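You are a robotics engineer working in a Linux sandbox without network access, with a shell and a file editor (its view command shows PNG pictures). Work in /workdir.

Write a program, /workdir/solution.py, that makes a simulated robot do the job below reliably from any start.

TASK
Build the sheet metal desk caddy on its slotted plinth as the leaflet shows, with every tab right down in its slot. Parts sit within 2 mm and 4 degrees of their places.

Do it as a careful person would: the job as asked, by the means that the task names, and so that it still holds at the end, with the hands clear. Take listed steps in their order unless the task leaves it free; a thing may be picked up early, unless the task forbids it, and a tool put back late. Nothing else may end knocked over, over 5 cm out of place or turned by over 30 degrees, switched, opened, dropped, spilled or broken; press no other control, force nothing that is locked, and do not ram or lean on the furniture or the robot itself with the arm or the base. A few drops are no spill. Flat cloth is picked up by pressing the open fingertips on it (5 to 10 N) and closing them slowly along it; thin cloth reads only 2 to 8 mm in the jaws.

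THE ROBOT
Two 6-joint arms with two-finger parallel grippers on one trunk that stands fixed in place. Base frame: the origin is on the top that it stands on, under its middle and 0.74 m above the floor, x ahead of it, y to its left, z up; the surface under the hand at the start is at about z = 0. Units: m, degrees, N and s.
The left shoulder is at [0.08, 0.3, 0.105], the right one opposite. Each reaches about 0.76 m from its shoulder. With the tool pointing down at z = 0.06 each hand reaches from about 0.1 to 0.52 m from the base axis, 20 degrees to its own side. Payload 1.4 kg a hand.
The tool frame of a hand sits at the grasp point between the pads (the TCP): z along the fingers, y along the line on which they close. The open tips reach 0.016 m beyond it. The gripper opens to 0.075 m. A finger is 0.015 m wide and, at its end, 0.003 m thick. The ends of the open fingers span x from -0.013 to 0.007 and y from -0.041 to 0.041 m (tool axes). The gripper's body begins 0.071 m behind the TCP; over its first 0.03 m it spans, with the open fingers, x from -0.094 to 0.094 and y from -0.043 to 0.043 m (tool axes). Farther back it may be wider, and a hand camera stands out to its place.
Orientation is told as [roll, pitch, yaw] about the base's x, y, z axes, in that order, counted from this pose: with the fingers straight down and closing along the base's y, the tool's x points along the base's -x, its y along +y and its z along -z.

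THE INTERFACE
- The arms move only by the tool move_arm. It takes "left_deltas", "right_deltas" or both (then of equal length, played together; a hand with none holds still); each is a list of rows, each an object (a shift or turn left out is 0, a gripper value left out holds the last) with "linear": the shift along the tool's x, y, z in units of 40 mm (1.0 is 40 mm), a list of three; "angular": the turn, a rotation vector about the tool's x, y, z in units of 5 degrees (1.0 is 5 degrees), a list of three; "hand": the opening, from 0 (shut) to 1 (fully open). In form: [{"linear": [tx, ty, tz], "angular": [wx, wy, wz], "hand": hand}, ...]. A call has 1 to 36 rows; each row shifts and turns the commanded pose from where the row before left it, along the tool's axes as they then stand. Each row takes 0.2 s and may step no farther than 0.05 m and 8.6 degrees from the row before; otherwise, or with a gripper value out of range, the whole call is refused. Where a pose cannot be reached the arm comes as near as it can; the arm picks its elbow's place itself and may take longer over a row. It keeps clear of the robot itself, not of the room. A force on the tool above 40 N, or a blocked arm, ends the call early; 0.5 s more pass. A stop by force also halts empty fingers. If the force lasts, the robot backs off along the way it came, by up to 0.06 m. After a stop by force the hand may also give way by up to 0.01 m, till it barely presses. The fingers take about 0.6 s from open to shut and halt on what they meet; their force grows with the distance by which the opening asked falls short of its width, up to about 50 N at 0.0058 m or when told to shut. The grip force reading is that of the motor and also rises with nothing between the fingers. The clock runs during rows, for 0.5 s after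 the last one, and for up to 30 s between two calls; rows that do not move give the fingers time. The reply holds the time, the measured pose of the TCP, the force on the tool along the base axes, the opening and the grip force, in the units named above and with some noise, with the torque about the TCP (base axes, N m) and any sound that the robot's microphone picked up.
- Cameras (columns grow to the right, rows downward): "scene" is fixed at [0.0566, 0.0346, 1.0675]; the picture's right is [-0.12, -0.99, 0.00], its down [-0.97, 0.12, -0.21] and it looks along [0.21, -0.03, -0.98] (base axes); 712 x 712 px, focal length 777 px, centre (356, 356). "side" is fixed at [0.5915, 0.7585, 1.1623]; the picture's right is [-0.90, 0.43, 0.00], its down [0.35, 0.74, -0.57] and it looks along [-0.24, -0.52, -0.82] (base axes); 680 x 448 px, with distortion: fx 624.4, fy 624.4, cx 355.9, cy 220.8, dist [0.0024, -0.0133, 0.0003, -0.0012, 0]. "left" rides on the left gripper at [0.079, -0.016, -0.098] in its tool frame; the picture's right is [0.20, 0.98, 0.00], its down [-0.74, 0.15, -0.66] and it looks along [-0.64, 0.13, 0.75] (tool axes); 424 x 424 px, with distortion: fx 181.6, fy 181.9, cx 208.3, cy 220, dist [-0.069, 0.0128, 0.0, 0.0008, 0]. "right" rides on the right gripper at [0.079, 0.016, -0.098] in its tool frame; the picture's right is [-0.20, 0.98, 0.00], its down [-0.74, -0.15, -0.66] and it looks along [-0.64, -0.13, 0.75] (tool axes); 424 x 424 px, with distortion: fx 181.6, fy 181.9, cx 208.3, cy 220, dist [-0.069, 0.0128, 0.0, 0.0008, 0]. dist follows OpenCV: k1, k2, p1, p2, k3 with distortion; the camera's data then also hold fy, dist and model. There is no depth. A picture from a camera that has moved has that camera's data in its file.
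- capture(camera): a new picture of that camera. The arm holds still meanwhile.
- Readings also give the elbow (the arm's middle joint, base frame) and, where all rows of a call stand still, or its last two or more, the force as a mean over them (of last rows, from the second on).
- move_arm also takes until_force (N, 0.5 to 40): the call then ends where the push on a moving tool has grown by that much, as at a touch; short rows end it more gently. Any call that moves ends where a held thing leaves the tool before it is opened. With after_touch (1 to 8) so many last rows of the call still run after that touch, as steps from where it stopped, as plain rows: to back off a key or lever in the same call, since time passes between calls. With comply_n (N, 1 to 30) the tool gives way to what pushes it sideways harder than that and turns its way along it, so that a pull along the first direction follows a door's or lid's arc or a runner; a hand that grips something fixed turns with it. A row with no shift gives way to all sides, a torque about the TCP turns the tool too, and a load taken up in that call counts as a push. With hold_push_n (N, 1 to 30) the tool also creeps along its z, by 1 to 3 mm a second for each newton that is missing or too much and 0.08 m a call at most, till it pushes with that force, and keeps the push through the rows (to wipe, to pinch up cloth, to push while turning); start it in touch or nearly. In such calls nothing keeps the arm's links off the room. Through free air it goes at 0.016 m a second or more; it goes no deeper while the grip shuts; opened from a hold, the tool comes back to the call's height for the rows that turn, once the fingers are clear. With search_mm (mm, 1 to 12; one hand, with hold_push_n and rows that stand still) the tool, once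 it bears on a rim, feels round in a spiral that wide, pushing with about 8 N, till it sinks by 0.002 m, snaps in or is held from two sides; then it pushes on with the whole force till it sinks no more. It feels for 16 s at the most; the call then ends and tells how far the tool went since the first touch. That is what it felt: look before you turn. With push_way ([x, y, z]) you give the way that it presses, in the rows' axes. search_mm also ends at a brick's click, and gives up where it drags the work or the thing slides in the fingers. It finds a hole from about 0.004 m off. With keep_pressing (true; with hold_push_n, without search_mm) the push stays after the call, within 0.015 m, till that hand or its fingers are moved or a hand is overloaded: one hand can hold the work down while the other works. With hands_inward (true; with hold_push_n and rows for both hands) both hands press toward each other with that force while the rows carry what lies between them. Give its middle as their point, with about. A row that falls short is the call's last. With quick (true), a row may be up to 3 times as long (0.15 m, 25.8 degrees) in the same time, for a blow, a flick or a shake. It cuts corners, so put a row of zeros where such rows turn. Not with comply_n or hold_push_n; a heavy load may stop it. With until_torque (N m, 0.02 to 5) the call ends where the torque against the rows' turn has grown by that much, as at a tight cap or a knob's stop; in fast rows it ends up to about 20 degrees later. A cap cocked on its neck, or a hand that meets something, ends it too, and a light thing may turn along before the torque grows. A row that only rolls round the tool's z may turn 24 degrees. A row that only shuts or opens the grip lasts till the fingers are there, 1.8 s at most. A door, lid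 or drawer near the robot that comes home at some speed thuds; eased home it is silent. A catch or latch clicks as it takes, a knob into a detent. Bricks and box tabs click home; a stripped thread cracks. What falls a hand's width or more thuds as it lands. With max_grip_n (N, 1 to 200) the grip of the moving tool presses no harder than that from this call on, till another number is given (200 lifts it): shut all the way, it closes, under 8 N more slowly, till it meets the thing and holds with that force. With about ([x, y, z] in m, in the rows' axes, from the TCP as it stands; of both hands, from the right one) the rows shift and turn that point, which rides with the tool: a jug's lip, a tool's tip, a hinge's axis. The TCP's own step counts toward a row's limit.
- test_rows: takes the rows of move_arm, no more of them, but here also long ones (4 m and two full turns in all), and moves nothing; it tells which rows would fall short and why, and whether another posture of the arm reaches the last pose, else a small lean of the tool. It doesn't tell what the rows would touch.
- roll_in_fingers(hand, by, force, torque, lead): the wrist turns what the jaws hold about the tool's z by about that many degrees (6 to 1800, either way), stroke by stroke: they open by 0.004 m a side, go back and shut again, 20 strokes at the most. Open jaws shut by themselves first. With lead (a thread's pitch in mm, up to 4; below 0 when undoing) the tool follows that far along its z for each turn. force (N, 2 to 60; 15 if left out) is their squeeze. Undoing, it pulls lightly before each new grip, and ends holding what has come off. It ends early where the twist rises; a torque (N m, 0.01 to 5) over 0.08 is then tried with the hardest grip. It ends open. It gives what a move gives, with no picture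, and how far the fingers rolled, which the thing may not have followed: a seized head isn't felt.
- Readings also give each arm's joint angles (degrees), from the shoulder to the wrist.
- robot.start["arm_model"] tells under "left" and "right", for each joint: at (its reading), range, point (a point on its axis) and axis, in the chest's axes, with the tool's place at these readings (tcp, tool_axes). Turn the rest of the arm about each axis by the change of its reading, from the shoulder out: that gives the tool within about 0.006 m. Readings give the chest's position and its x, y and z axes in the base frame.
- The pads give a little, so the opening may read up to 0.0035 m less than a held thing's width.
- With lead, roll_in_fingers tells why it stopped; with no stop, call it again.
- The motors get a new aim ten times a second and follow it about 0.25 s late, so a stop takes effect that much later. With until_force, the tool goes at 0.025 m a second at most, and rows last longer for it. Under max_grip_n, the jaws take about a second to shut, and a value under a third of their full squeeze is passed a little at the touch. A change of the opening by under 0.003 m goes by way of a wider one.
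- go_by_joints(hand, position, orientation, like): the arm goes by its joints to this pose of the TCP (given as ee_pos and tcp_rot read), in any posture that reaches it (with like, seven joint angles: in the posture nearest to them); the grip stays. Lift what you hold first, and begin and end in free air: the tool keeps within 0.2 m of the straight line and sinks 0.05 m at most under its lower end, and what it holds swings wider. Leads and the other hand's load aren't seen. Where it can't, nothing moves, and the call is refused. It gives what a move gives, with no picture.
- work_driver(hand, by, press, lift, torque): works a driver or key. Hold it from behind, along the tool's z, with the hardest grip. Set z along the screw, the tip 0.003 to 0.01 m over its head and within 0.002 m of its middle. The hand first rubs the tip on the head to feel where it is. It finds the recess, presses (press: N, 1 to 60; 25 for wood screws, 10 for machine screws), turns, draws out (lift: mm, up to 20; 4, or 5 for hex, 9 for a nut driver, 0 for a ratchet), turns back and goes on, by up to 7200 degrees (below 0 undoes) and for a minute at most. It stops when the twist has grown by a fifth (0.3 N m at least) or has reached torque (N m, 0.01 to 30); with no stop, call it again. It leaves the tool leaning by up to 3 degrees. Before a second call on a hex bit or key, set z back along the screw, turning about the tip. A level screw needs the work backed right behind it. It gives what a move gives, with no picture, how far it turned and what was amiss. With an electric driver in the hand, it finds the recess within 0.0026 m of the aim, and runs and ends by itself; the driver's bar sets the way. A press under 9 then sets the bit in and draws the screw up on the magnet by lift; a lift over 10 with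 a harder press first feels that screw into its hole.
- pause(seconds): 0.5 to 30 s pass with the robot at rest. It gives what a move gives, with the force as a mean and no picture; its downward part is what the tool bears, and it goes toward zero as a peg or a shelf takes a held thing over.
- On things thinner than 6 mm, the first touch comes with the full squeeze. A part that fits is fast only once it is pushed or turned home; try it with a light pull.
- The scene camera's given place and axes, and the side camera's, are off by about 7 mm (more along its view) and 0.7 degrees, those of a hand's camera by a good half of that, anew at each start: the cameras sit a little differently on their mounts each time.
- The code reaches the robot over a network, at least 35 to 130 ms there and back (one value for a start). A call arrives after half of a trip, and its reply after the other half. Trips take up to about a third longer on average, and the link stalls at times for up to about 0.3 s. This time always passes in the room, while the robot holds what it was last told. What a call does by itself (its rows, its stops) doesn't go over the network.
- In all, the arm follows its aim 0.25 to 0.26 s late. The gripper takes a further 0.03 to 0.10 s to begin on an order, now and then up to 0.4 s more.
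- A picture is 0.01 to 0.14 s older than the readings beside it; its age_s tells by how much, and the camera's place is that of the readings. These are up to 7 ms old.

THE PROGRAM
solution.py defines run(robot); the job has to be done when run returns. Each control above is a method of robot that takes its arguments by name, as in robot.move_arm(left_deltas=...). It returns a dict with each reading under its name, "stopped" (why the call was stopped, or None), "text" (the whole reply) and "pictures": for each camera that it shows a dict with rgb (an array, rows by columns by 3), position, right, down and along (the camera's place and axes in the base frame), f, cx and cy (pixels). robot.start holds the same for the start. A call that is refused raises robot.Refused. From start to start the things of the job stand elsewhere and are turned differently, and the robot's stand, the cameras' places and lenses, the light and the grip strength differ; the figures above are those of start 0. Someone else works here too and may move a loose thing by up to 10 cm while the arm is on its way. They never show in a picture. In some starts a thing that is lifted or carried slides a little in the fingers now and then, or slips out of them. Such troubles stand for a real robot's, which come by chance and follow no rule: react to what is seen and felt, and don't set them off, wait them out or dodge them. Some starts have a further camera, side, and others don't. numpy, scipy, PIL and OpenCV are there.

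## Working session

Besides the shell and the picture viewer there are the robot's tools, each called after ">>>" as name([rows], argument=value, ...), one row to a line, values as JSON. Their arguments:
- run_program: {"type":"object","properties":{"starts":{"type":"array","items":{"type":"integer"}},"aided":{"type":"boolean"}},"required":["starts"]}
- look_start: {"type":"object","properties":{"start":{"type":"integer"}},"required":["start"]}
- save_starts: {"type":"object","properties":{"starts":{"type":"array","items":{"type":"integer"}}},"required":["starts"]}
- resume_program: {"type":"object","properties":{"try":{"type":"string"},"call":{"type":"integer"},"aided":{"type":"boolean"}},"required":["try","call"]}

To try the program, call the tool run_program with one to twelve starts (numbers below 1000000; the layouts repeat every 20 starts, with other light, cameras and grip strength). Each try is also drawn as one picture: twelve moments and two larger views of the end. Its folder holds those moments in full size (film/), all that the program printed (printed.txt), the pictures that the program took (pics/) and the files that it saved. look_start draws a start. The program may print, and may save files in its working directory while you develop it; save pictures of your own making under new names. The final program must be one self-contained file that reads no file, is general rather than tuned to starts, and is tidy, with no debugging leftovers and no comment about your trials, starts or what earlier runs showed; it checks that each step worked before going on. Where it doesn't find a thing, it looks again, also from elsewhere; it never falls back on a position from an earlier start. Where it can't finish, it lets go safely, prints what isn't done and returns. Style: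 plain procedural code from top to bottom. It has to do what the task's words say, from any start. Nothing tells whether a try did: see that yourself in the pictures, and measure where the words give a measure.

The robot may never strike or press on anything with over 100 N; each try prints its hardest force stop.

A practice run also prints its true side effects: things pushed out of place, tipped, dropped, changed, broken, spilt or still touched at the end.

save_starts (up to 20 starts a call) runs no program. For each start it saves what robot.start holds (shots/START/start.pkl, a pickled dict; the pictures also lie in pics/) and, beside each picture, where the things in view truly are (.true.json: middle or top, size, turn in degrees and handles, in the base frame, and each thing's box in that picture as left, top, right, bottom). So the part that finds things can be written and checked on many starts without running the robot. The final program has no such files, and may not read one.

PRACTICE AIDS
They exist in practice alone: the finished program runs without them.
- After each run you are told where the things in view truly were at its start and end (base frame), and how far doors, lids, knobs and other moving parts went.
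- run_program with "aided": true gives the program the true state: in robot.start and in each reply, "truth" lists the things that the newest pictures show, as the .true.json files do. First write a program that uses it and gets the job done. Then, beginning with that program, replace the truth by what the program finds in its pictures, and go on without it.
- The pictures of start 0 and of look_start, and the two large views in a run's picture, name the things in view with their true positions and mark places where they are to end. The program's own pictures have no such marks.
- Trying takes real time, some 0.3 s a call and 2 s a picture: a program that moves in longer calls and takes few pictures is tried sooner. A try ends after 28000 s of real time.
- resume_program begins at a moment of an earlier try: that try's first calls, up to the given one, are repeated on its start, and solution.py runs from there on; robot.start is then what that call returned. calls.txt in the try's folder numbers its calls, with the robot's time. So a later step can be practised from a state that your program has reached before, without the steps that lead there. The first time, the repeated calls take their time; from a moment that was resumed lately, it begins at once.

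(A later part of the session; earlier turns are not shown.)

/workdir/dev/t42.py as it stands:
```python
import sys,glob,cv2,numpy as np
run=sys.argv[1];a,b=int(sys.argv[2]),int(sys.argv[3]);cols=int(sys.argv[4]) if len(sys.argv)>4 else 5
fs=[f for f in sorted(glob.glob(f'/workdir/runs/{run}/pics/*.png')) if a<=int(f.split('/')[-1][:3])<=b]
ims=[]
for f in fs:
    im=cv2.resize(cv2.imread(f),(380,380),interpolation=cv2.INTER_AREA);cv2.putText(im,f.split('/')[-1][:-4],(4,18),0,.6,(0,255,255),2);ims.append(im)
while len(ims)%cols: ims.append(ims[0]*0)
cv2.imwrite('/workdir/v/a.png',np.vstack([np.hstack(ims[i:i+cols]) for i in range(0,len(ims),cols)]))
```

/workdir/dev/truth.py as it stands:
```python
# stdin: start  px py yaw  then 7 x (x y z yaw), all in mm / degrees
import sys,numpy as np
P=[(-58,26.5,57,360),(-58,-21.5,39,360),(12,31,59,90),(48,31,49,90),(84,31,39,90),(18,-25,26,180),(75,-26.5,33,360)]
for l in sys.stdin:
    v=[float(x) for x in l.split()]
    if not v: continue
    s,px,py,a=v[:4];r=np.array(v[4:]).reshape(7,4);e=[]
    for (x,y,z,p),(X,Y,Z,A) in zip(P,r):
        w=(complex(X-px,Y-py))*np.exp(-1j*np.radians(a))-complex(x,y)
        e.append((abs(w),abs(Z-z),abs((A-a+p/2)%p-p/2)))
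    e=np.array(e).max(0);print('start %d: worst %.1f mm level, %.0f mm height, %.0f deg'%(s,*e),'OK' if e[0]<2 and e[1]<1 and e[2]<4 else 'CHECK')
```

>>> run_program(starts=[87,88,89,90,91,92,93,94,95,96,97,98])

```text
start 87: the program ran to its end; ended at 367 s after 257 calls; force stops 0; side effects: none; picture: runs/032_start87/film.png
truly, at the start (base frame, m): slotted plinth middle [0.326, -0.05, 0.009], turned 3.0 degrees; tall letter pocket middle [0.362, 0.143, 0.047], turned 80.0 degrees; note pocket middle [0.425, -0.363, 0.029], turned -11.0 degrees; tall pen tube middle [0.3, -0.197, 0.049], turned 77.0 degrees; middle pen tube middle [0.216, 0.129, 0.039], turned -93.0 degrees; short pen tube middle [0.456, -0.257, 0.029], turned -70.0 degrees; clip well middle [0.432, 0.127, 0.016], turned 163.0 degrees; ticket pocket middle [0.148, -0.221, 0.023], turned -168.0 degrees; leaflet middle [0.615, -0.036, 0.133], turned -91.0 degrees; end stop middle [0.318, 0.628, 0.047], turned -90.0 degrees; longest green die segment middle [0.403, 0.64, 0.044], turned -90.0 degrees; short green die segment middle [0.317, 0.692, 0.044], turned -90.0 degrees; spacer block middle [0.402, 0.702, 0.035], turned -90.0 degrees
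truly, at the end (base frame, m): slotted plinth middle [0.326, -0.05, 0.009], turned 3.0 degrees; tall letter pocket middle [0.266, -0.027, 0.057], turned 3.0 degrees; note pocket middle [0.269, -0.075, 0.039], turned 3.0 degrees; tall pen tube middle [0.336, -0.018, 0.059], turned -177.0 degrees; middle pen tube middle [0.372, -0.016, 0.049], turned -176.0 degrees; short pen tube middle [0.408, -0.014, 0.039], turned 3.0 degrees; clip well middle [0.345, -0.074, 0.026], turned -178.0 degrees; ticket pocket middle [0.402, -0.072, 0.033], turned 3.0 degrees; end stop middle [0.318, 0.628, 0.047], turned -90.0 degrees; longest green die segment middle [0.403, 0.64, 0.044], turned -90.0 degrees; short green die segment middle [0.317, 0.692, 0.044], turned -90.0 degrees; spacer block middle [0.402, 0.702, 0.035], turned -90.0 degrees; middle green die segment middle [0.317, 0.75, 0.044], turned -90.0 degrees
The note pocket: it doesn't stand as it did.
The caddy is built.

start 88: the program ran to its end; ended at 449 s after 334 calls; force stops 0; side effects: none; picture: runs/032_start88/film.png
truly, at the start (base frame, m): slotted plinth middle [0.364, -0.107, 0.009], turned -90.0 degrees; tall letter pocket middle [0.479, 0.192, 0.047], turned -127.0 degrees; note pocket middle [0.319, -0.427, 0.029], turned -108.0 degrees; tall pen tube middle [0.42, -0.577, 0.049], turned -39.0 degrees; middle pen tube middle [0.183, -0.065, 0.039], turned 49.0 degrees; short pen tube middle [0.347, -0.333, 0.029], turned 166.0 degrees; clip well middle [0.346, 0.061, 0.016], turned 5.0 degrees; ticket pocket middle [0.191, -0.24, 0.023], turned -8.0 degrees; leaflet middle [0.576, -0.187, 0.133], turned -88.0 degrees; longest green die segment middle [0.403, 0.64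, 0.044], turned -90.0 degrees
truly, at the end (base frame, m): slotted plinth middle [0.364, -0.107, 0.009], turned -90.0 degrees; tall letter pocket middle [0.391, -0.05, 0.057], turned -91.0 degrees; note pocket middle [0.343, -0.049, 0.039], turned -91.0 degrees; tall pen tube middle [0.395, -0.119, 0.059], turned 88.0 degrees; middle pen tube middle [0.395, -0.155, 0.049], turned -1.0 degrees; short pen tube middle [0.394, -0.191, 0.039], turned 180.0 degrees; clip well middle [0.339, -0.125, 0.026], turned 90.0 degrees; ticket pocket middle [0.337, -0.182, 0.033], turned -91.0 degrees; leaflet middle [0.576, -0.187, 0.133], turned -88.0 degrees
The caddy is built.

start 89: the program ran to its end; ended at 408 s after 277 calls; force stops 0; side effects: none; picture: runs/032_start89/film.png
truly, at the start (base frame, m): slotted plinth middle [0.267, -0.002, 0.009], turned 168.0 degrees; tall letter pocket middle [0.318, 0.154, 0.047], turned -4.0 degrees; note pocket middle [0.414, -0.349, 0.029], turned 141.0 degrees; tall pen tube middle [0.398, -0.137, 0.049], turned 40.0 degrees; middle pen tube middle [0.405, 0.314, 0.039], turned -58.0 degrees; short pen tube middle [0.254, -0.336, 0.029], turned 22.0 degrees; clip well middle [0.249, 0.229, 0.016], turned -118.0 degrees; ticket pocket middle [0.234, -0.177, 0.023], turned 30.0 degrees; leaflet middle [0.567, 0.007, 0.133], turned -89.0 degrees
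truly, at the end (base frame, m): slotted plinth middle [0.267, -0.002, 0.009], turned 168.0 degrees; tall letter pocket middle [0.318, -0.04, 0.057], turned 168.0 degrees; note pocket middle [0.328, 0.007, 0.039], turned 168.0 degrees; tall pen tube middle [0.249, -0.03, 0.059], turned -12.0 degrees; middle pen tube middle [0.214, -0.022, 0.049], turned -102.0 degrees; short pen tube middle [0.178, -0.015, 0.039], turned 78.0 degrees; clip well middle [0.255, 0.026, 0.026], turned 168.0 degrees; ticket pocket middle [0.199, 0.04, 0.033], turned 168.0 degrees
The middle pen tube: it has slid in the fingers.
The caddy is built.

start 90: the program ran to its end; ended at 376 s after 244 calls; force stops 0; side effects: none; picture: runs/032_start90/film.png
truly, at the start (base frame, m): slotted plinth middle [0.388, -0.077, 0.009], turned 110.0 degrees; tall letter pocket middle [0.338, 0.122, 0.047], turned 69.0 degrees; note pocket middle [0.315, -0.294, 0.029], turned -61.0 degrees; tall pen tube middle [0.193, -0.144, 0.049], turned -39.0 degrees; middle pen tube middle [0.239, 0.233, 0.039], turned -168.0 degrees; short pen tube middle [0.469, -0.314, 0.029], turned -39.0 degrees; clip well middle [0.453, 0.164, 0.016], turned -28.0 degrees; ticket pocket middle [0.192, -0.373, 0.023], turned 109.0 degrees; leaflet middle [0.607, -0.069, 0.133], turned -89.0 degrees
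truly, at the end (base frame, m): slotted plinth middle [0.388, -0.077, 0.009], turned 110.0 degrees; tall letter pocket middle [0.383, -0.14, 0.057], turned 110.0 degrees; note pocket middle [0.428, -0.124, 0.039], turned 110.0 degrees; tall pen tube middle [0.355, -0.076, 0.059], turned -70.0 degrees; middle pen tube middle [0.343, -0.042, 0.049], turned -159.0 degrees; short pen tube middle [0.33, -0.009, 0.039], turned -69.0 degrees; clip well middle [0.405, -0.051, 0.026], turned -70.0 degrees; ticket pocket middle [0.388, 0.003, 0.033], turned 110.0 degrees
The caddy is built.

start 91: the program ran to its end; ended at 371 s after 251 calls; force stops 0; side effects: none; picture: runs/032_start91/film.png
truly, at the start (base frame, m): slotted plinth middle [0.26, 0.015, 0.009], turned -26.0 degrees; tall letter pocket middle [0.41, 0.375, 0.047], turned -110.0 degrees; note pocket middle [0.468, -0.236, 0.029], turned -123.0 degrees; tall pen tube middle [0.141, -0.182, 0.049], turned 124.0 degrees; middle pen tube middle [0.357, 0.201, 0.039], turned 5.0 degrees; short pen tube middle [0.269, -0.148, 0.029], turned 81.0 degrees; clip well middle [0.293, 0.192, 0.016], turned 18.0 degrees; ticket pocket middle [0.285, -0.396, 0.023], turned 173.0 degrees; leaflet middle [0.542, 0.069, 0.133], turned -86.0 degrees
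truly, at the end (base frame, m): slotted plinth middle [0.26, 0.015, 0.009], turned -26.0 degrees; tall letter pocket middle [0.219, 0.063, 0.057], turned -26.0 degrees; note pocket middle [0.198, 0.02, 0.039], turned -26.0 degrees; tall pen tube middle [0.284, 0.038, 0.059], turned 64.0 degrees; middle pen tube middle [0.316, 0.022, 0.049], turned -116.0 degrees; short pen tube middle [0.349, 0.006, 0.039], turned 154.0 degrees; clip well middle [0.265, -0.016, 0.026], turned -26.0 degrees; ticket pocket middle [0.316, -0.042, 0.033], turned -26.0 degrees
The caddy is built.

start 92: the program ran to its end; ended at 446 s after 283 calls; force stops 0; side effects: none; picture: runs/032_start92/film.png
truly, at the start (base frame, m): slotted plinth middle [0.264, -0.012, 0.009], turned 52.0 degrees; tall letter pocket middle [0.443, 0.351, 0.047], turned -98.0 degrees; note pocket middle [0.186, -0.229, 0.029], turned 42.0 degrees; tall pen tube middle [0.373, -0.364, 0.049], turned -3.0 degrees; middle pen tube middle [0.426, 0.145, 0.039], turned 116.0 degrees; short pen tube middle [0.372, -0.21, 0.029], turned 42.0 degrees; clip well middle [0.327, 0.207, 0.016], turned 75.0 degrees; ticket pocket middle [0.279, -0.254, 0.023], turned 64.0 degrees; leaflet middle [0.594, 0.01, 0.133], turned -95.0 degrees; end stop middle [0.318, 0.728, 0.047], turned -90.0 degrees; longest green die segment middle [0.403, 0.74, 0.044], turned -90.0 degrees
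truly, at the end (base frame, m): slotted plinth middle [0.264, -0.012, 0.009], turned 52.0 degrees; tall letter pocket middle [0.207, -0.041, 0.057], turned 52.0 degrees; note pocket middle [0.245, -0.07, 0.039], turned 52.0 degrees; tall pen tube middle [0.247, 0.017, 0.059], turned -127.0 degrees; middle pen tube middle [0.269, 0.045, 0.049], turned 52.0 degrees; short pen tube middle [0.291, 0.074, 0.039], turned 143.0 degrees; clip well middle [0.294, -0.013, 0.026], turned 52.0 degrees; ticket pocket middle [0.331, 0.032, 0.033], turned 52.0 degrees; end stop middle [0.318, 0.728, 0.047], turned -90.0 degrees; longest green die segment middle [0.403, 0.74, 0.044], turned -90.0 degrees
The short pen tube: the fingers didn't get hold of it.
The caddy is built.

start 93: the program ran to its end; ended at 500 s after 339 calls; force stops 0; side effects: none; picture: runs/032_start93/film.png
truly, at the start (base frame, m): slotted plinth middle [0.35, -0.157, 0.009], turned -89.0 degrees; tall letter pocket middle [0.344, 0.037, 0.047], turned 156.0 degrees; note pocket middle [0.365, -0.381, 0.029], turned 140.0 degrees; tall pen tube middle [0.196, -0.246, 0.049], turned 34.0 degrees; middle pen tube middle [0.25, 0.147, 0.039], turned 115.0 degrees; short pen tube middle [0.434, -0.47, 0.029], turned 138.0 degrees; clip well middle [0.467, 0.255, 0.016], turned -176.0 degrees; ticket pocket middle [0.333, -0.539, 0.023], turned 80.0 degrees; leaflet middle [0.579, -0.048, 0.133], turned -90.0 degrees; longest green die segment middle [0.403, 0.64, 0.044], turned -90.0 degrees
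truly, at the end (base frame, m): slotted plinth middle [0.35, -0.157, 0.009], turned -89.0 degrees; tall letter pocket middle [0.376, -0.099, 0.057], turned -89.0 degrees; note pocket middle [0.328, -0.099, 0.039], turned -89.0 degrees; tall pen tube middle [0.382, -0.168, 0.059], turned -179.0 degrees; middle pen tube middle [0.382, -0.204, 0.049], turned -180.0 degrees; short pen tube middle [0.382, -0.24, 0.039], turned 0.0 degrees; clip well middle [0.326, -0.175, 0.026], turned -89.0 degrees; ticket pocket middle [0.325, -0.232, 0.033], turned -89.0 degrees
The tall letter pocket: it has slid in the fingers.
The short pen tube: it doesn't stand as it did.
The caddy is built.

start 94: the program ran to its end; ended at 478 s after 279 calls; force stops 0; side effects: none; picture: runs/032_start94/film.png
truly, at the start (base frame, m): slotted plinth middle [0.211, -0.128, 0.009], turned 90.0 degrees; tall letter pocket middle [0.164, 0.094, 0.047], turned -133.0 degrees; note pocket middle [0.252, -0.327, 0.029], turned -121.0 degrees; tall pen tube middle [0.328, 0.038, 0.049], turned -22.0 degrees; middle pen tube middle [0.359, 0.177, 0.039], turned 99.0 degrees; short pen tube middle [0.01, -0.175, 0.029], turned -115.0 degrees; clip well middle [0.094, -0.108, 0.016], turned 3.0 degrees; ticket pocket middle [0.34, -0.097, 0.023], turned -104.0 degrees; leaflet middle [0.523, -0.13, 0.133], turned -91.0 degrees; longest green die segment middle [0.302, 0.69, 0.044], turned -90.0 degrees; end stop middle [0.217, 0.678, 0.047], turned -90.0 degrees
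truly, at the end (base frame, m): slotted plinth middle [0.211, -0.128, 0.009], turned 90.0 degrees; tall letter pocket middle [0.185, -0.186, 0.057], turned 90.0 degrees; note pocket middle [0.233, -0.186, 0.039], turned 90.0 degrees; tall pen tube middle [0.181, -0.116, 0.059], turned -91.0 degrees; middle pen tube middle [0.181, -0.08, 0.049], turned -1.0 degrees; short pen tube middle [0.181, -0.044, 0.039], turned -180.0 degrees; clip well middle [0.236, -0.11, 0.026], turned -90.0 degrees; ticket pocket middle [0.238, -0.053, 0.033], turned 90.0 degrees; end stop middle [0.217, 0.678, 0.047], turned -90.0 degrees; longest green die segment middle [0.302, 0.69, 0.044], turned -90.0 degrees; leaflet middle [0.523, -0.13, 0.133], turned -91.0 degrees; short green die segment middle [0.217, 0.742, 0.044], turned -90.0 degrees; spacer block middle [0.302, 0.752, 0.035], turned -90.0 degrees
The caddy is built.

start 95: the program ran to its end; ended at 644 s after 450 calls; force stops 0; side effects: none; picture: runs/032_start95/film.png
truly, at the start (base frame, m): slotted plinth middle [0.324, 0.019, 0.009], turned -62.0 degrees; tall letter pocket middle [0.294, 0.487, 0.047], turned 49.0 degrees; note pocket middle [0.265, -0.262, 0.029], turned 74.0 degrees; tall pen tube middle [0.133, -0.187, 0.049], turned -20.0 degrees; middle pen tube middle [0.201, 0.18, 0.039], turned -108.0 degrees; short pen tube middle [0.441, -0.221, 0.029], turned -32.0 degrees; clip well middle [0.144, 0.218, 0.016], turned -82.0 degrees; ticket pocket middle [0.355, -0.156, 0.023], turned -167.0 degrees; leaflet middle [0.577, 0.089, 0.133], turned -88.0 degrees
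truly, at the end (base frame, m): slotted plinth middle [0.324, 0.019, 0.009], turned -62.0 degrees; tall letter pocket middle [0.32, 0.082, 0.057], turned -62.0 degrees; note pocket middle [0.278, 0.06, 0.039], turned -62.0 degrees; tall pen tube middle [0.357, 0.023, 0.059], turned -62.0 degrees; middle pen tube middle [0.374, -0.008, 0.049], turned -63.0 degrees; short pen tube middle [0.391, -0.04, 0.039], turned 117.0 degrees; clip well middle [0.311, -0.009, 0.026], turned -61.0 degrees; ticket pocket middle [0.337, -0.06, 0.033], turned -62.0 degrees
The tall pen tube: its tabs didn't find their slots.
The tall pen tube: its tabs didn't find their slots.
The caddy is built.

start 96: the program ran to its end; ended at 400 s after 232 calls; force stops 0; side effects: none; picture: runs/032_start96/film.png
truly, at the start (base frame, m): slotted plinth middle [0.329, -0.16, 0.009], turned 62.0 degrees; tall letter pocket middle [0.119, 0.02, 0.047], turned 28.0 degrees; note pocket middle [0.285, 0.052, 0.029], turned 51.0 degrees; tall pen tube middle [0.447, -0.51, 0.049], turned -138.0 degrees; middle pen tube middle [0.456, 0.128, 0.039], turned 135.0 degrees; short pen tube middle [0.416, 0.029, 0.029], turned 28.0 degrees; clip well middle [0.494, 0.257, 0.016], turned -54.0 degrees; ticket pocket middle [0.216, -0.352, 0.023], turned 79.0 degrees; leaflet middle [0.615, -0.06, 0.133], turned -93.0 degrees
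truly, at the end (base frame, m): slotted plinth middle [0.329, -0.16, 0.009], turned 62.0 degrees; tall letter pocket middle [0.278, -0.199, 0.057], turned 62.0 degrees; note pocket middle [0.32, -0.221, 0.039], turned 62.0 degrees; tall pen tube middle [0.307, -0.135, 0.059], turned -118.0 degrees; middle pen tube middle [0.324, -0.103, 0.049], turned -28.0 degrees; short pen tube middle [0.341, -0.072, 0.039], turned -118.0 degrees; clip well middle [0.359, -0.156, 0.026], turned -119.0 degrees; ticket pocket middle [0.388, -0.106, 0.033], turned 62.0 degrees
The note pocket: it has slid in the fingers.
The ticket pocket: it doesn't stand as it did.
The caddy is built.

start 97: the program ran to its end; ended at 353 s after 224 calls; force stops 0; side effects: none; picture: runs/032_start97/film.png
truly, at the start (base frame, m): slotted plinth middle [0.246, -0.135, 0.009], turned 95.0 degrees; tall letter pocket middle [0.376, 0.128, 0.047], turned -163.0 degrees; note pocket middle [0.265, -0.314, 0.029], turned -9.0 degrees; tall pen tube middle [0.418, -0.093, 0.049], turned 128.0 degrees; middle pen tube middle [0.377, 0.293, 0.039], turned -29.0 degrees; short pen tube middle [0.287, -0.597, 0.029], turned 153.0 degrees; clip well middle [0.147, 0.158, 0.016], turned 69.0 degrees; ticket pocket middle [0.366, -0.352, 0.023], turned 118.0 degrees; leaflet middle [0.604, -0.107, 0.133], turned -91.0 degrees; end stop middle [0.318, 0.628, 0.047], turned -90.0 degrees; longest green die segment middle [0.403, 0.64, 0.044], turned -90.0 degrees; short green die segment middle [0.317, 0.692, 0.044], turned -90.0 degrees; spacer block middle [0.402, 0.702, 0.035], turned -90.0 degrees
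truly, at the end (base frame, m): slotted plinth middle [0.246, -0.135, 0.009], turned 95.0 degrees; tall letter pocket middle [0.225, -0.195, 0.057], turned 95.0 degrees; note pocket middle [0.273, -0.191, 0.039], turned 95.0 degrees; tall pen tube middle [0.214, -0.126, 0.059], turned 94.0 degrees; middle pen tube middle [0.211, -0.09, 0.049], turned -85.0 degrees; short pen tube middle [0.208, -0.054, 0.039], turned -175.0 degrees; clip well middle [0.27, -0.115, 0.026], turned 95.0 degrees; ticket pocket middle [0.266, -0.058, 0.033], turned 95.0 degrees; end stop middle [0.318, 0.628, 0.047], turned -90.0 degrees; longest green die segment middle [0.403, 0.64, 0.044], turned -90.0 degrees; short green die segment middle [0.317, 0.692, 0.044], turned -90.0 degrees; spacer block middle [0.402, 0.702, 0.035], turned -90.0 degrees; middle green die segment middle [0.317, 0.75, 0.044], turned -90.0 degrees
The ticket pocket: it doesn't show where it was.
The caddy is built.

start 98: the program ran to its end; ended at 543 s after 370 calls; force stops 0; side effects: none; picture: runs/032_start98/film.png
truly, at the start (base frame, m): slotted plinth middle [0.343, -0.139, 0.009], turned 66.0 degrees; tall letter pocket middle [0.228, 0.238, 0.047], turned -50.0 degrees; note pocket middle [0.175, 0.01, 0.029], turned -90.0 degrees; tall pen tube middle [0.351, -0.347, 0.049], turned 7.0 degrees; middle pen tube middle [0.288, 0.06, 0.039], turned 155.0 degrees; short pen tube middle [0.159, -0.423, 0.029], turned 45.0 degrees; clip well middle [0.311, 0.135, 0.016], turned 180.0 degrees; ticket pocket middle [0.193, -0.207, 0.023], turned -38.0 degrees; leaflet middle [0.573, -0.048, 0.133], turned -91.0 degrees
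truly, at the end (base frame, m): slotted plinth middle [0.343, -0.139, 0.009], turned 66.0 degrees; tall letter pocket middle [0.295, -0.181, 0.057], turned 66.0 degrees; note pocket middle [0.338, -0.201, 0.039], turned 66.0 degrees; tall pen tube middle [0.319, -0.116, 0.059], turned 156.0 degrees; middle pen tube middle [0.334, -0.083, 0.049], turned 156.0 degrees; short pen tube middle [0.349, -0.05, 0.039], turned 156.0 degrees; clip well middle [0.373, -0.133, 0.026], turned 65.0 degrees; ticket pocket middle [0.398, -0.082, 0.033], turned 65.0 degrees
The tall pen tube: its tabs didn't find their slots.
The caddy is built.
```

```bash
cd /workdir; python dev/truth.py <<'E'
87 326 -50 3  266 -27 57 3  269 -75 39 3  336 -18 59 -177  372 -16 49 -176  408 -14 39 3  345 -74 26 -178  402 -72 33 3
88 364 -107 -90  391 -50 57 -91  343 -49 39 -91  395 -119 59 88  395 -155 49 -1  394 -191 39 180  339 -125 26 90  337 -182 33 -91
89 267 -2 168  318 -40 57 168  328 7 39 168  249 -30 59 -12  214 -22 49 -102  178 -15 39 78  255 26 26 168  199 40 33 168
90 388 -77 110  383 -140 57 110  428 -124 39 110  355 -76 59 -70  343 -42 49 -159  330 -9 39 -69  405 -51 26 -70  388 3 33 110
91 260 15 -26  219 63 57 -26  198 20 39 -26  284 38 59 64  316 22 49 -116  349 6 39 154  265 -16 26 -26  316 -42 33 -26
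92 264 -12 52  207 -41 57 52  245 -70 39 52  247 17 59 -127  269 45 49 52  291 74 39 143  294 -13 26 52  331 32 33 52
93 350 -157 -89  376 -99 57 -89  328 -99 39 -89  382 -168 59 -179  382 -204 49 -180  382 -240 39 0  326 -175 26 -89  325 -232 33 -89
94 211 -128 90  185 -186 57 90  233 -186 39 90  181 -116 59 -91  181 -80 49 -1  181 -44 39 -180  236 -110 26 -90  238 -53 33 90
95 324 19 -62  320 82 57 -62  278 60 39 -62  357 23 59 -62  374 -8 49 -63  391 -40 39 117  311 -9 26 -61  337 -60 33 -62
96 329 -160 62  278 -199 57 62  320 -221 39 62  307 -135 59 -118  324 -103 49 -28  341 -72 39 -118  359 -156 26 -119  388 -106 33 62
97 246 -135 95  225 -195 57 95  273 -191 39 95  214 -126 59 94  211 -90 49 -85  208 -54 39 -175  270 -115 26 95  266 -58 33 95
98 343 -139 66  295 -181 57 66  338 -201 39 66  319 -116 59 156  334 -83 49 156  349 -50 39 156  373 -133 26 65  398 -82 33 65
E
ls runs/032_start92/pics | grep png | tr '\n' ' '
```

```text
start 87: worst 0.8 mm level, 0 mm height, 1 deg OK
start 88: worst 1.1 mm level, 0 mm height, 2 deg OK
start 89: worst 0.5 mm level, 0 mm height, 0 deg OK
start 90: worst 0.9 mm level, 0 mm height, 1 deg OK
start 91: worst 1.3 mm level, 0 mm height, 0 deg OK
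start 92: worst 1.2 mm level, 0 mm height, 1 deg OK
start 93: worst 0.9 mm level, 0 mm height, 1 deg OK
start 94: worst 1.0 mm level, 0 mm height, 1 deg OK
start 95: worst 1.2 mm level, 0 mm height, 1 deg OK
start 96: worst 0.8 mm level, 0 mm height, 1 deg OK
start 97: worst 0.7 mm level, 0 mm height, 1 deg OK
start 98: worst 1.1 mm level, 0 mm height, 1 deg OK
000_left.png 000_right.png 000_scene.png 000_side.png 006_scene.png 008_left.png 011_left.png 014_left.png 018_right.png 021_right.png 024_right.png 027_scene.png 028_scene.png 031_left.png 033_left.png 039_left.png 042_left.png 050_left.png 054_left.png 057_scene.png 060_right.png 066_right.png 068_right.png 073_right.png 078_right.png 084_right.png 092_right.png 098_right.png 100_scene.png 103_right.png 108_right.png 112_right.png 117_right.png 123_right.png 128_right.png 134_right.png 139_right.png 145_right.png 152_right.png 157_right.png 159_scene.png 161_left.png 163_left.png 169_left.png 171_left.png 177_left.png 182_left.png 188_left.png 193_left.png 200_left.png 204_left.png 206_scene.png 208_left.png 210_left.png 217_scene.png 219_right.png 221_right.png 226_right.png 229_right.png 233_right.png 238_right.png 243_right.png 250_right.png 254_right.png 256_scene.png 258_left.png 263_left.png 266_left.png 274_left.png 278_left.png 281_scene.png 283_right.png 285_right.png 290_right.png 292_right.png 297_right.png 302_right.png 309_right.png 313_right.png 317_right.png 
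```

View /workdir/runs/032_start95/film.png

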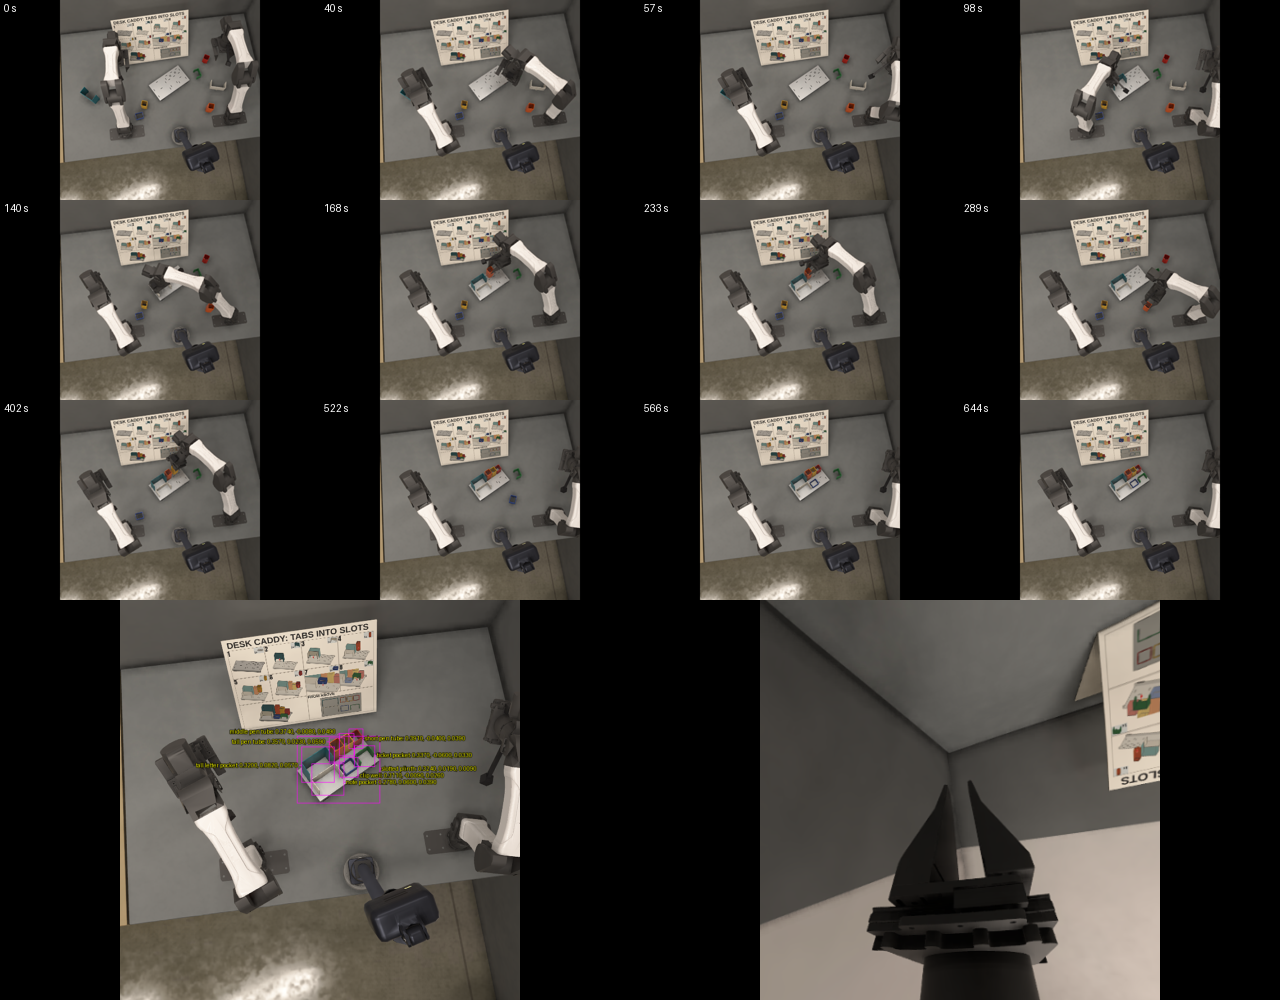

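```bash
cd /workdir; python dev/t42.py 032_start92 204 229 4; cmp solution.py /tmp/final_032.py && echo same
```

```text
same
```

>>> run_program(starts=[99,100,101,102,103,104,105,106,111,114,125,137])

```text
start 99: the program ran to its end; ended at 780 s after 501 calls; force stops 0; side effects: none; picture: runs/033_start99/film.png
truly, at the start (base frame, m): slotted plinth middle [0.336, 0.087, 0.009], turned -119.0 degrees; tall letter pocket middle [0.161, 0.441, 0.047], turned 97.0 degrees; note pocket middle [0.309, -0.287, 0.029], turned -19.0 degrees; tall pen tube middle [0.285, -0.189, 0.049], turned 14.0 degrees; middle pen tube middle [0.408, 0.319, 0.039], turned -1.0 degrees; short pen tube middle [0.374, -0.119, 0.029], turned 30.0 degrees; clip well middle [0.313, 0.275, 0.016], turned 93.0 degrees; ticket pocket middle [0.155, -0.036, 0.023], turned -28.0 degrees; leaflet middle [0.614, 0.068, 0.133], turned -88.0 degrees
truly, at the end (base frame, m): slotted plinth middle [0.336, 0.087, 0.009], turned -119.0 degrees; tall letter pocket middle [0.387, 0.125, 0.057], turned -119.0 degrees; note pocket middle [0.345, 0.148, 0.039], turned -119.0 degrees; tall pen tube middle [0.358, 0.062, 0.059], turned 151.0 degrees; middle pen tube middle [0.341, 0.03, 0.049], turned -29.0 degrees; short pen tube middle [0.323, -0.002, 0.039], turned 61.0 degrees; clip well middle [0.305, 0.083, 0.026], turned 61.0 degrees; ticket pocket middle [0.277, 0.034, 0.033], turned -119.0 degrees
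The tall letter pocket: it has slid in the fingers.
The tall pen tube: its tabs didn't find their slots.
The tall pen tube: its tabs didn't find their slots.
The middle pen tube: it has slid in the fingers.
The caddy is built.

start 100: the program ran to its end; ended at 510 s after 392 calls; force stops 0; side effects: none; picture: runs/033_start100/film.png
truly, at the start (base frame, m): slotted plinth middle [0.247, 0.019, 0.009], turned -28.0 degrees; tall letter pocket middle [0.359, 0.397, 0.047], turned -65.0 degrees; note pocket middle [0.519, -0.236, 0.029], turned 78.0 degrees; tall pen tube middle [0.291, -0.234, 0.049], turned 64.0 degrees; middle pen tube middle [0.287, 0.218, 0.039], turned -174.0 degrees; short pen tube middle [0.422, -0.326, 0.029], turned -33.0 degrees; clip well middle [0.212, 0.222, 0.016], turned -75.0 degrees; ticket pocket middle [0.41, -0.165, 0.023], turned 133.0 degrees; leaflet middle [0.57, 0.094, 0.133], turned -87.0 degrees
truly, at the end (base frame, m): slotted plinth middle [0.247, 0.019, 0.009], turned -28.0 degrees; tall letter pocket middle [0.208, 0.069, 0.057], turned -28.0 degrees; note pocket middle [0.186, 0.027, 0.039], turned -27.0 degrees; tall pen tube middle [0.272, 0.041, 0.059], turned -117.0 degrees; middle pen tube middle [0.304, 0.024, 0.049], turned 152.0 degrees; short pen tube middle [0.336, 0.008, 0.039], turned 62.0 degrees; clip well middle [0.252, -0.012, 0.026], turned -28.0 degrees; ticket pocket middle [0.302, -0.039, 0.033], turned -28.0 degrees
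The tall letter pocket: it has slid in the fingers.
The middle pen tube: its tabs didn't find their slots.
The middle pen tube: its tabs didn't find their slots.
The ticket pocket: it has slid in the fingers.
The caddy is built.

start 101: the program ran to its end; ended at 628 s after 428 calls; force stops 0; side effects: none; picture: runs/033_start101/film.png
truly, at the start (base frame, m): slotted plinth middle [0.388, -0.057, 0.009], turned 80.0 degrees; tall letter pocket middle [0.208, -0.069, 0.047], turned 78.0 degrees; note pocket middle [0.446, -0.516, 0.029], turned 31.0 degrees; tall pen tube middle [0.35, -0.31, 0.049], turned 5.0 degrees; middle pen tube middle [0.374, 0.168, 0.039], turned 31.0 degrees; short pen tube middle [0.26, -0.176, 0.029], turned -129.0 degrees; clip well middle [0.458, 0.196, 0.016], turned -141.0 degrees; ticket pocket middle [0.268, -0.27, 0.023], turned -113.0 degrees; leaflet middle [0.606, -0.092, 0.133], turned -89.0 degrees; longest green die segment middle [0.403, 0.69, 0.044], turned -90.0 degrees
truly, at the end (base frame, m): slotted plinth middle [0.388, -0.057, 0.009], turned 80.0 degrees; tall letter pocket middle [0.352, -0.109, 0.057], turned 80.0 degrees; note pocket middle [0.399, -0.118, 0.039], turned 80.0 degrees; tall pen tube middle [0.36, -0.039, 0.059], turned -10.0 degrees; middle pen tube middle [0.366, -0.004, 0.049], turned -10.0 degrees; short pen tube middle [0.373, 0.031, 0.039], turned 80.0 degrees; clip well middle [0.416, -0.043, 0.026], turned 80.0 degrees; ticket pocket middle [0.428, 0.012, 0.033], turned 79.0 degrees; longest green die segment middle [0.403, 0.69, 0.044], turned -90.0 degrees
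The short pen tube: its tabs didn't find their slots.
The ticket pocket: it slipped out of the fingers.
The caddy is built.

start 102: the program ran to its end; ended at 385 s after 259 calls; force stops 0; side effects: none; picture: runs/033_start102/film.png
truly, at the start (base frame, m): slotted plinth middle [0.284, -0.051, 0.009], turned 40.0 degrees; tall letter pocket middle [0.381, 0.183, 0.047], turned 0.0 degrees; note pocket middle [0.421, -0.261, 0.029], turned 64.0 degrees; tall pen tube middle [0.366, -0.388, 0.049], turned -167.0 degrees; middle pen tube middle [0.22, 0.149, 0.039], turned -101.0 degrees; short pen tube middle [0.482, -0.553, 0.029], turned 43.0 degrees; clip well middle [0.366, 0.26, 0.016], turned -38.0 degrees; ticket pocket middle [0.483, -0.356, 0.023], turned 58.0 degrees; leaflet middle [0.628, -0.122, 0.133], turned -90.0 degrees; end stop middle [0.318, 0.628, 0.047], turned -90.0 degrees; longest green die segment middle [0.403, 0.64, 0.044], turned -90.0 degrees; short green die segment middle [0.317, 0.692, 0.044], turned -90.0 degrees
truly, at the end (base frame, m): slotted plinth middle [0.284, -0.051, 0.009], turned 40.0 degrees; tall letter pocket middle [0.222, -0.068, 0.057], turned 40.0 degrees; note pocket middle [0.253, -0.104, 0.039], turned 40.0 degrees; tall pen tube middle [0.273, -0.019, 0.059], turned -50.0 degrees; middle pen tube middle [0.301, 0.004, 0.049], turned -140.0 degrees; short pen tube middle [0.328, 0.027, 0.039], turned -141.0 degrees; clip well middle [0.313, -0.058, 0.026], turned -140.0 degrees; ticket pocket middle [0.358, -0.023, 0.033], turned 40.0 degrees; end stop middle [0.318, 0.628, 0.047], turned -90.0 degrees; longest green die segment middle [0.403, 0.64, 0.044], turned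 -90.0 degrees; short green die segment middle [0.317, 0.692, 0.044], turned -90.0 degrees
The note pocket: it doesn't stand as it did.
The caddy is built.

start 103: the program ran to its end; ended at 353 s after 244 calls; force stops 0; side effects: none; picture: runs/033_start103/film.png
truly, at the start (base frame, m): slotted plinth middle [0.329, -0.158, 0.009], turned -11.0 degrees; tall letter pocket middle [0.526, 0.132, 0.047], turned 73.0 degrees; note pocket middle [0.36, -0.299, 0.029], turned 163.0 degrees; tall pen tube middle [0.415, -0.399, 0.049], turned -112.0 degrees; middle pen tube middle [0.26, 0.078, 0.039], turned 43.0 degrees; short pen tube middle [0.233, -0.512, 0.029], turned -77.0 degrees; clip well middle [0.348, 0.065, 0.016], turned 34.0 degrees; ticket pocket middle [0.398, -0.489, 0.023], turned -161.0 degrees; leaflet middle [0.606, -0.169, 0.133], turned -86.0 degrees; longest green die segment middle [0.403, 0.64, 0.044], turned -90.0 degrees
truly, at the end (base frame, m): slotted plinth middle [0.329, -0.158, 0.009], turned -11.0 degrees; tall letter pocket middle [0.276, -0.121, 0.057], turned -10.0 degrees; note pocket middle [0.268, -0.168, 0.039], turned -10.0 degrees; tall pen tube middle [0.346, -0.13, 0.059], turned -10.0 degrees; middle pen tube middle [0.381, -0.136, 0.049], turned 80.0 degrees; short pen tube middle [0.417, -0.143, 0.039], turned 80.0 degrees; clip well middle [0.342, -0.186, 0.026], turned -11.0 degrees; ticket pocket middle [0.397, -0.197, 0.033], turned -11.0 degrees; leaflet middle [0.606, -0.169, 0.133], turned -86.0 degrees
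The tall letter pocket: it has slid in the fingers.
The caddy is built.

start 104: the program ran to its end; ended at 416 s after 286 calls; force stops 0; side effects: none; picture: runs/033_start104/film.png
truly, at the start (base frame, m): slotted plinth middle [0.325, -0.037, 0.009], turned -89.0 degrees; tall letter pocket middle [0.451, 0.324, 0.047], turned 31.0 degrees; note pocket middle [0.429, -0.271, 0.029], turned 158.0 degrees; tall pen tube middle [0.204, -0.342, 0.049], turned -97.0 degrees; middle pen tube middle [0.248, 0.122, 0.039], turned -155.0 degrees; short pen tube middle [0.187, -0.418, 0.029], turned -167.0 degrees; clip well middle [0.217, -0.094, 0.016], turned -47.0 degrees; ticket pocket middle [0.165, 0.048, 0.023], turned 2.0 degrees; leaflet middle [0.542, 0.035, 0.133], turned -94.0 degrees
truly, at the end (base frame, m): slotted plinth middle [0.325, -0.037, 0.009], turned -89.0 degrees; tall letter pocket middle [0.35, 0.021, 0.057], turned -89.0 degrees; note pocket middle [0.303, 0.02, 0.039], turned -88.0 degrees; tall pen tube middle [0.357, -0.049, 0.059], turned 90.0 degrees; middle pen tube middle [0.358, -0.085, 0.049], turned -89.0 degrees; short pen tube middle [0.358, -0.12, 0.039], turned 92.0 degrees; clip well middle [0.301, -0.056, 0.026], turned -89.0 degrees; ticket pocket middle [0.301, -0.113, 0.033], turned -89.0 degrees
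The caddy is built.

start 105: the program ran to its end; ended at 642 s after 325 calls; force stops 0; side effects: none; picture: runs/033_start105/film.png
truly, at the start (base frame, m): slotted plinth middle [0.175, -0.106, 0.009], turned -179.0 degrees; tall letter pocket middle [0.295, 0.047, 0.047], turned 101.0 degrees; note pocket middle [0.229, -0.368, 0.029], turned -142.0 degrees; tall pen tube middle [0.29, -0.449, 0.049], turned 103.0 degrees; middle pen tube middle [0.144, 0.182, 0.039], turned -158.0 degrees; short pen tube middle [0.162, -0.203, 0.029], turned -178.0 degrees; clip well middle [0.412, 0.122, 0.016], turned -59.0 degrees; ticket pocket middle [0.182, -0.502, 0.023], turned 101.0 degrees; leaflet middle [0.479, -0.204, 0.133], turned -92.0 degrees
truly, at the end (base frame, m): slotted plinth middle [0.175, -0.106, 0.009], turned -179.0 degrees; tall letter pocket middle [0.234, -0.131, 0.057], turned -179.0 degrees; note pocket middle [0.233, -0.084, 0.039], turned -179.0 degrees; tall pen tube middle [0.164, -0.137, 0.059], turned -180.0 degrees; middle pen tube middle [0.128, -0.137, 0.049], turned 90.0 degrees; short pen tube middle [0.092, -0.138, 0.039], turned 90.0 degrees; clip well middle [0.157, -0.081, 0.026], turned 180.0 degrees; ticket pocket middle [0.1, -0.081, 0.033], turned -180.0 degrees; end stop middle [0.218, 0.578, 0.047], turned -90.0 degrees; leaflet middle [0.479, -0.204, 0.133], turned -92.0 degrees
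The short pen tube: it slipped out of the fingers.
The short pen tube: there is no room for the hand.
The short pen tube: no grasp got at it, so it needs a push and a new look.
The short pen tube: it can't be carried on as it is held.
The caddy is built.

start 106: the program ran to its end; ended at 541 s after 408 calls; force stops 0; side effects: none; picture: runs/033_start106/film.png
truly, at the start (base frame, m): slotted plinth middle [0.276, -0.024, 0.009], turned -60.0 degrees; tall letter pocket middle [0.354, 0.235, 0.047], turned -68.0 degrees; note pocket middle [0.359, -0.303, 0.029], turned 45.0 degrees; tall pen tube middle [0.45, -0.045, 0.049], turned 63.0 degrees; middle pen tube middle [0.25, 0.242, 0.039], turned -1.0 degrees; short pen tube middle [0.415, -0.209, 0.029], turned -126.0 degrees; clip well middle [0.477, 0.41, 0.016], turned 133.0 degrees; ticket pocket middle [0.424, -0.428, 0.023], turned -156.0 degrees; leaflet middle [0.618, -0.023, 0.133], turned -89.0 degrees
truly, at the end (base frame, m): slotted plinth middle [0.276, -0.024, 0.009], turned -60.0 degrees; tall letter pocket middle [0.27, 0.039, 0.057], turned -60.0 degrees; note pocket middle [0.228, 0.016, 0.039], turned -60.0 degrees; tall pen tube middle [0.309, -0.019, 0.059], turned 119.0 degrees; middle pen tube middle [0.327, -0.05, 0.049], turned 30.0 degrees; short pen tube middle [0.344, -0.082, 0.039], turned -150.0 degrees; clip well middle [0.263, -0.052, 0.026], turned 120.0 degrees; ticket pocket middle [0.29, -0.102, 0.033], turned -60.0 degrees
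The caddy is built.

start 111: the program ran to its end; ended at 436 s after 298 calls; force stops 0; side effects: none; picture: runs/033_start111/film.png
truly, at the start (base frame, m): slotted plinth middle [0.26, 0.015, 0.009], turned -26.0 degrees; tall letter pocket middle [0.41, 0.375, 0.047], turned -110.0 degrees; note pocket middle [0.468, -0.236, 0.029], turned -123.0 degrees; tall pen tube middle [0.141, -0.182, 0.049], turned 124.0 degrees; middle pen tube middle [0.357, 0.201, 0.039], turned 5.0 degrees; short pen tube middle [0.269, -0.148, 0.029], turned 81.0 degrees; clip well middle [0.293, 0.192, 0.016], turned 18.0 degrees; ticket pocket middle [0.285, -0.396, 0.023], turned 173.0 degrees; leaflet middle [0.542, 0.069, 0.133], turned -86.0 degrees
truly, at the end (base frame, m): slotted plinth middle [0.26, 0.015, 0.009], turned -26.0 degrees; tall letter pocket middle [0.219, 0.064, 0.057], turned -26.0 degrees; note pocket middle [0.198, 0.02, 0.039], turned -26.0 degrees; tall pen tube middle [0.284, 0.038, 0.059], turned 65.0 degrees; middle pen tube middle [0.316, 0.022, 0.049], turned -117.0 degrees; short pen tube middle [0.349, 0.006, 0.039], turned 154.0 degrees; clip well middle [0.265, -0.016, 0.026], turned 154.0 degrees; ticket pocket middle [0.316, -0.041, 0.033], turned -26.0 degrees
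The note pocket: it has slid in the fingers.
The clip well: it doesn't stand as it did.
The ticket pocket: it has slid in the fingers.
The caddy is built.

start 114: the program ran to its end; ended at 436 s after 263 calls; force stops 0; side effects: none; picture: runs/033_start114/film.png
truly, at the start (base frame, m): slotted plinth middle [0.211, -0.128, 0.009], turned 90.0 degrees; tall letter pocket middle [0.164, 0.094, 0.047], turned -133.0 degrees; note pocket middle [0.252, -0.327, 0.029], turned -121.0 degrees; tall pen tube middle [0.328, 0.038, 0.049], turned -22.0 degrees; middle pen tube middle [0.359, 0.177, 0.039], turned 99.0 degrees; short pen tube middle [0.01, -0.175, 0.029], turned -115.0 degrees; clip well middle [0.094, -0.108, 0.016], turned 3.0 degrees; ticket pocket middle [0.34, -0.097, 0.023], turned -104.0 degrees; leaflet middle [0.523, -0.13, 0.133], turned -91.0 degrees; longest green die segment middle [0.302, 0.69, 0.044], turned -90.0 degrees; end stop middle [0.217, 0.678, 0.047], turned -90.0 degrees
truly, at the end (base frame, m): slotted plinth middle [0.211, -0.128, 0.009], turned 90.0 degrees; tall letter pocket middle [0.185, -0.186, 0.057], turned 90.0 degrees; note pocket middle [0.233, -0.186, 0.039], turned 90.0 degrees; tall pen tube middle [0.18, -0.116, 0.059], turned -91.0 degrees; middle pen tube middle [0.181, -0.08, 0.049], turned -1.0 degrees; short pen tube middle [0.181, -0.044, 0.039], turned 180.0 degrees; clip well middle [0.236, -0.11, 0.026], turned -90.0 degrees; ticket pocket middle [0.238, -0.053, 0.033], turned 89.0 degrees; end stop middle [0.217, 0.678, 0.047], turned -90.0 degrees; leaflet middle [0.523, -0.13, 0.133], turned -91.0 degrees; longest green die segment middle [0.302, 0.69, 0.044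], turned -90.0 degrees; short green die segment middle [0.217, 0.742, 0.044], turned -90.0 degrees; spacer block middle [0.302, 0.752, 0.035], turned -90.0 degrees
The caddy is built.

start 125: the program ran to its end; ended at 350 s after 219 calls; force stops 0; side effects: none; picture: runs/033_start125/film.png
truly, at the start (base frame, m): slotted plinth middle [0.175, -0.106, 0.009], turned -179.0 degrees; tall letter pocket middle [0.295, 0.047, 0.047], turned 101.0 degrees; note pocket middle [0.229, -0.368, 0.029], turned -142.0 degrees; tall pen tube middle [0.29, -0.449, 0.049], turned 103.0 degrees; middle pen tube middle [0.144, 0.182, 0.039], turned -158.0 degrees; short pen tube middle [0.162, -0.203, 0.029], turned -178.0 degrees; clip well middle [0.412, 0.122, 0.016], turned -59.0 degrees; ticket pocket middle [0.182, -0.502, 0.023], turned 101.0 degrees; leaflet middle [0.479, -0.204, 0.133], turned -92.0 degrees; longest green die segment middle [0.303, 0.59, 0.044], turned -90.0 degrees; spacer block middle [0.302, 0.652, 0.035], turned -90.0 degrees; short green die segment middle [0.217, 0.642, 0.044], turned -90.0 degrees; longest blue die segment middle [0.303, 0.713, 0.044], turned -90.0 degrees; middle green die segment middle [0.217, 0.7, 0.044], turned -90.0 degrees
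truly, at the end (base frame, m): slotted plinth middle [0.175, -0.106, 0.009], turned -179.0 degrees; tall letter pocket middle [0.234, -0.132, 0.057], turned -179.0 degrees; note pocket middle [0.233, -0.084, 0.039], turned -179.0 degrees; tall pen tube middle [0.164, -0.137, 0.059], turned -179.0 degrees; middle pen tube middle [0.128, -0.137, 0.049], turned 91.0 degrees; short pen tube middle [0.092, -0.138, 0.039], turned 1.0 degrees; clip well middle [0.157, -0.081, 0.026], turned -180.0 degrees; ticket pocket middle [0.1, -0.08, 0.033], turned -179.0 degrees; end stop middle [0.218, 0.578, 0.047], turned -90.0 degrees; leaflet middle [0.479, -0.204, 0.133], turned -92.0 degrees; longest green die segment middle [0.303, 0.59, 0.044], turned -90.0 degrees; spacer block middle [0.302, 0.652, 0.035], turned -90.0 degrees; longest blue die segment middle [0.303, 0.713, 0.044], turned -90.0 degrees
The tall pen tube: it has slid in the fingers.
The caddy is built.

start 137: the program ran to its end; ended at 444 s after 266 calls; force stops 0; side effects: none; picture: runs/033_start137/film.png
truly, at the start (base frame, m): slotted plinth middle [0.246, -0.135, 0.009], turned 95.0 degrees; tall letter pocket middle [0.376, 0.128, 0.047], turned -163.0 degrees; note pocket middle [0.265, -0.314, 0.029], turned -9.0 degrees; tall pen tube middle [0.418, -0.093, 0.049], turned 128.0 degrees; middle pen tube middle [0.377, 0.293, 0.039], turned -29.0 degrees; short pen tube middle [0.287, -0.597, 0.029], turned 153.0 degrees; clip well middle [0.147, 0.158, 0.016], turned 69.0 degrees; ticket pocket middle [0.366, -0.352, 0.023], turned 118.0 degrees; leaflet middle [0.604, -0.107, 0.133], turned -91.0 degrees; end stop middle [0.318, 0.628, 0.047], turned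 -90.0 degrees; longest green die segment middle [0.403, 0.64, 0.044], turned -90.0 degrees; short green die segment middle [0.317, 0.692, 0.044], turned -90.0 degrees
truly, at the end (base frame, m): slotted plinth middle [0.246, -0.135, 0.009], turned 95.0 degrees; tall letter pocket middle [0.225, -0.195, 0.057], turned 95.0 degrees; note pocket middle [0.273, -0.191, 0.039], turned 95.0 degrees; tall pen tube middle [0.214, -0.126, 0.059], turned 94.0 degrees; middle pen tube middle [0.211, -0.09, 0.049], turned -85.0 degrees; short pen tube middle [0.208, -0.054, 0.039], turned -175.0 degrees; clip well middle [0.269, -0.115, 0.026], turned 95.0 degrees; ticket pocket middle [0.266, -0.058, 0.033], turned 96.0 degrees; end stop middle [0.318, 0.628, 0.047], turned -90.0 degrees; longest green die segment middle [0.403, 0.64, 0.044], turned -90.0 degrees; short green die segment middle [0.317, 0.692, 0.044], turned -90.0 degrees
The note pocket: it doesn't stand as it did.
The note pocket: it doesn't stand as it did.
The caddy is built.
```

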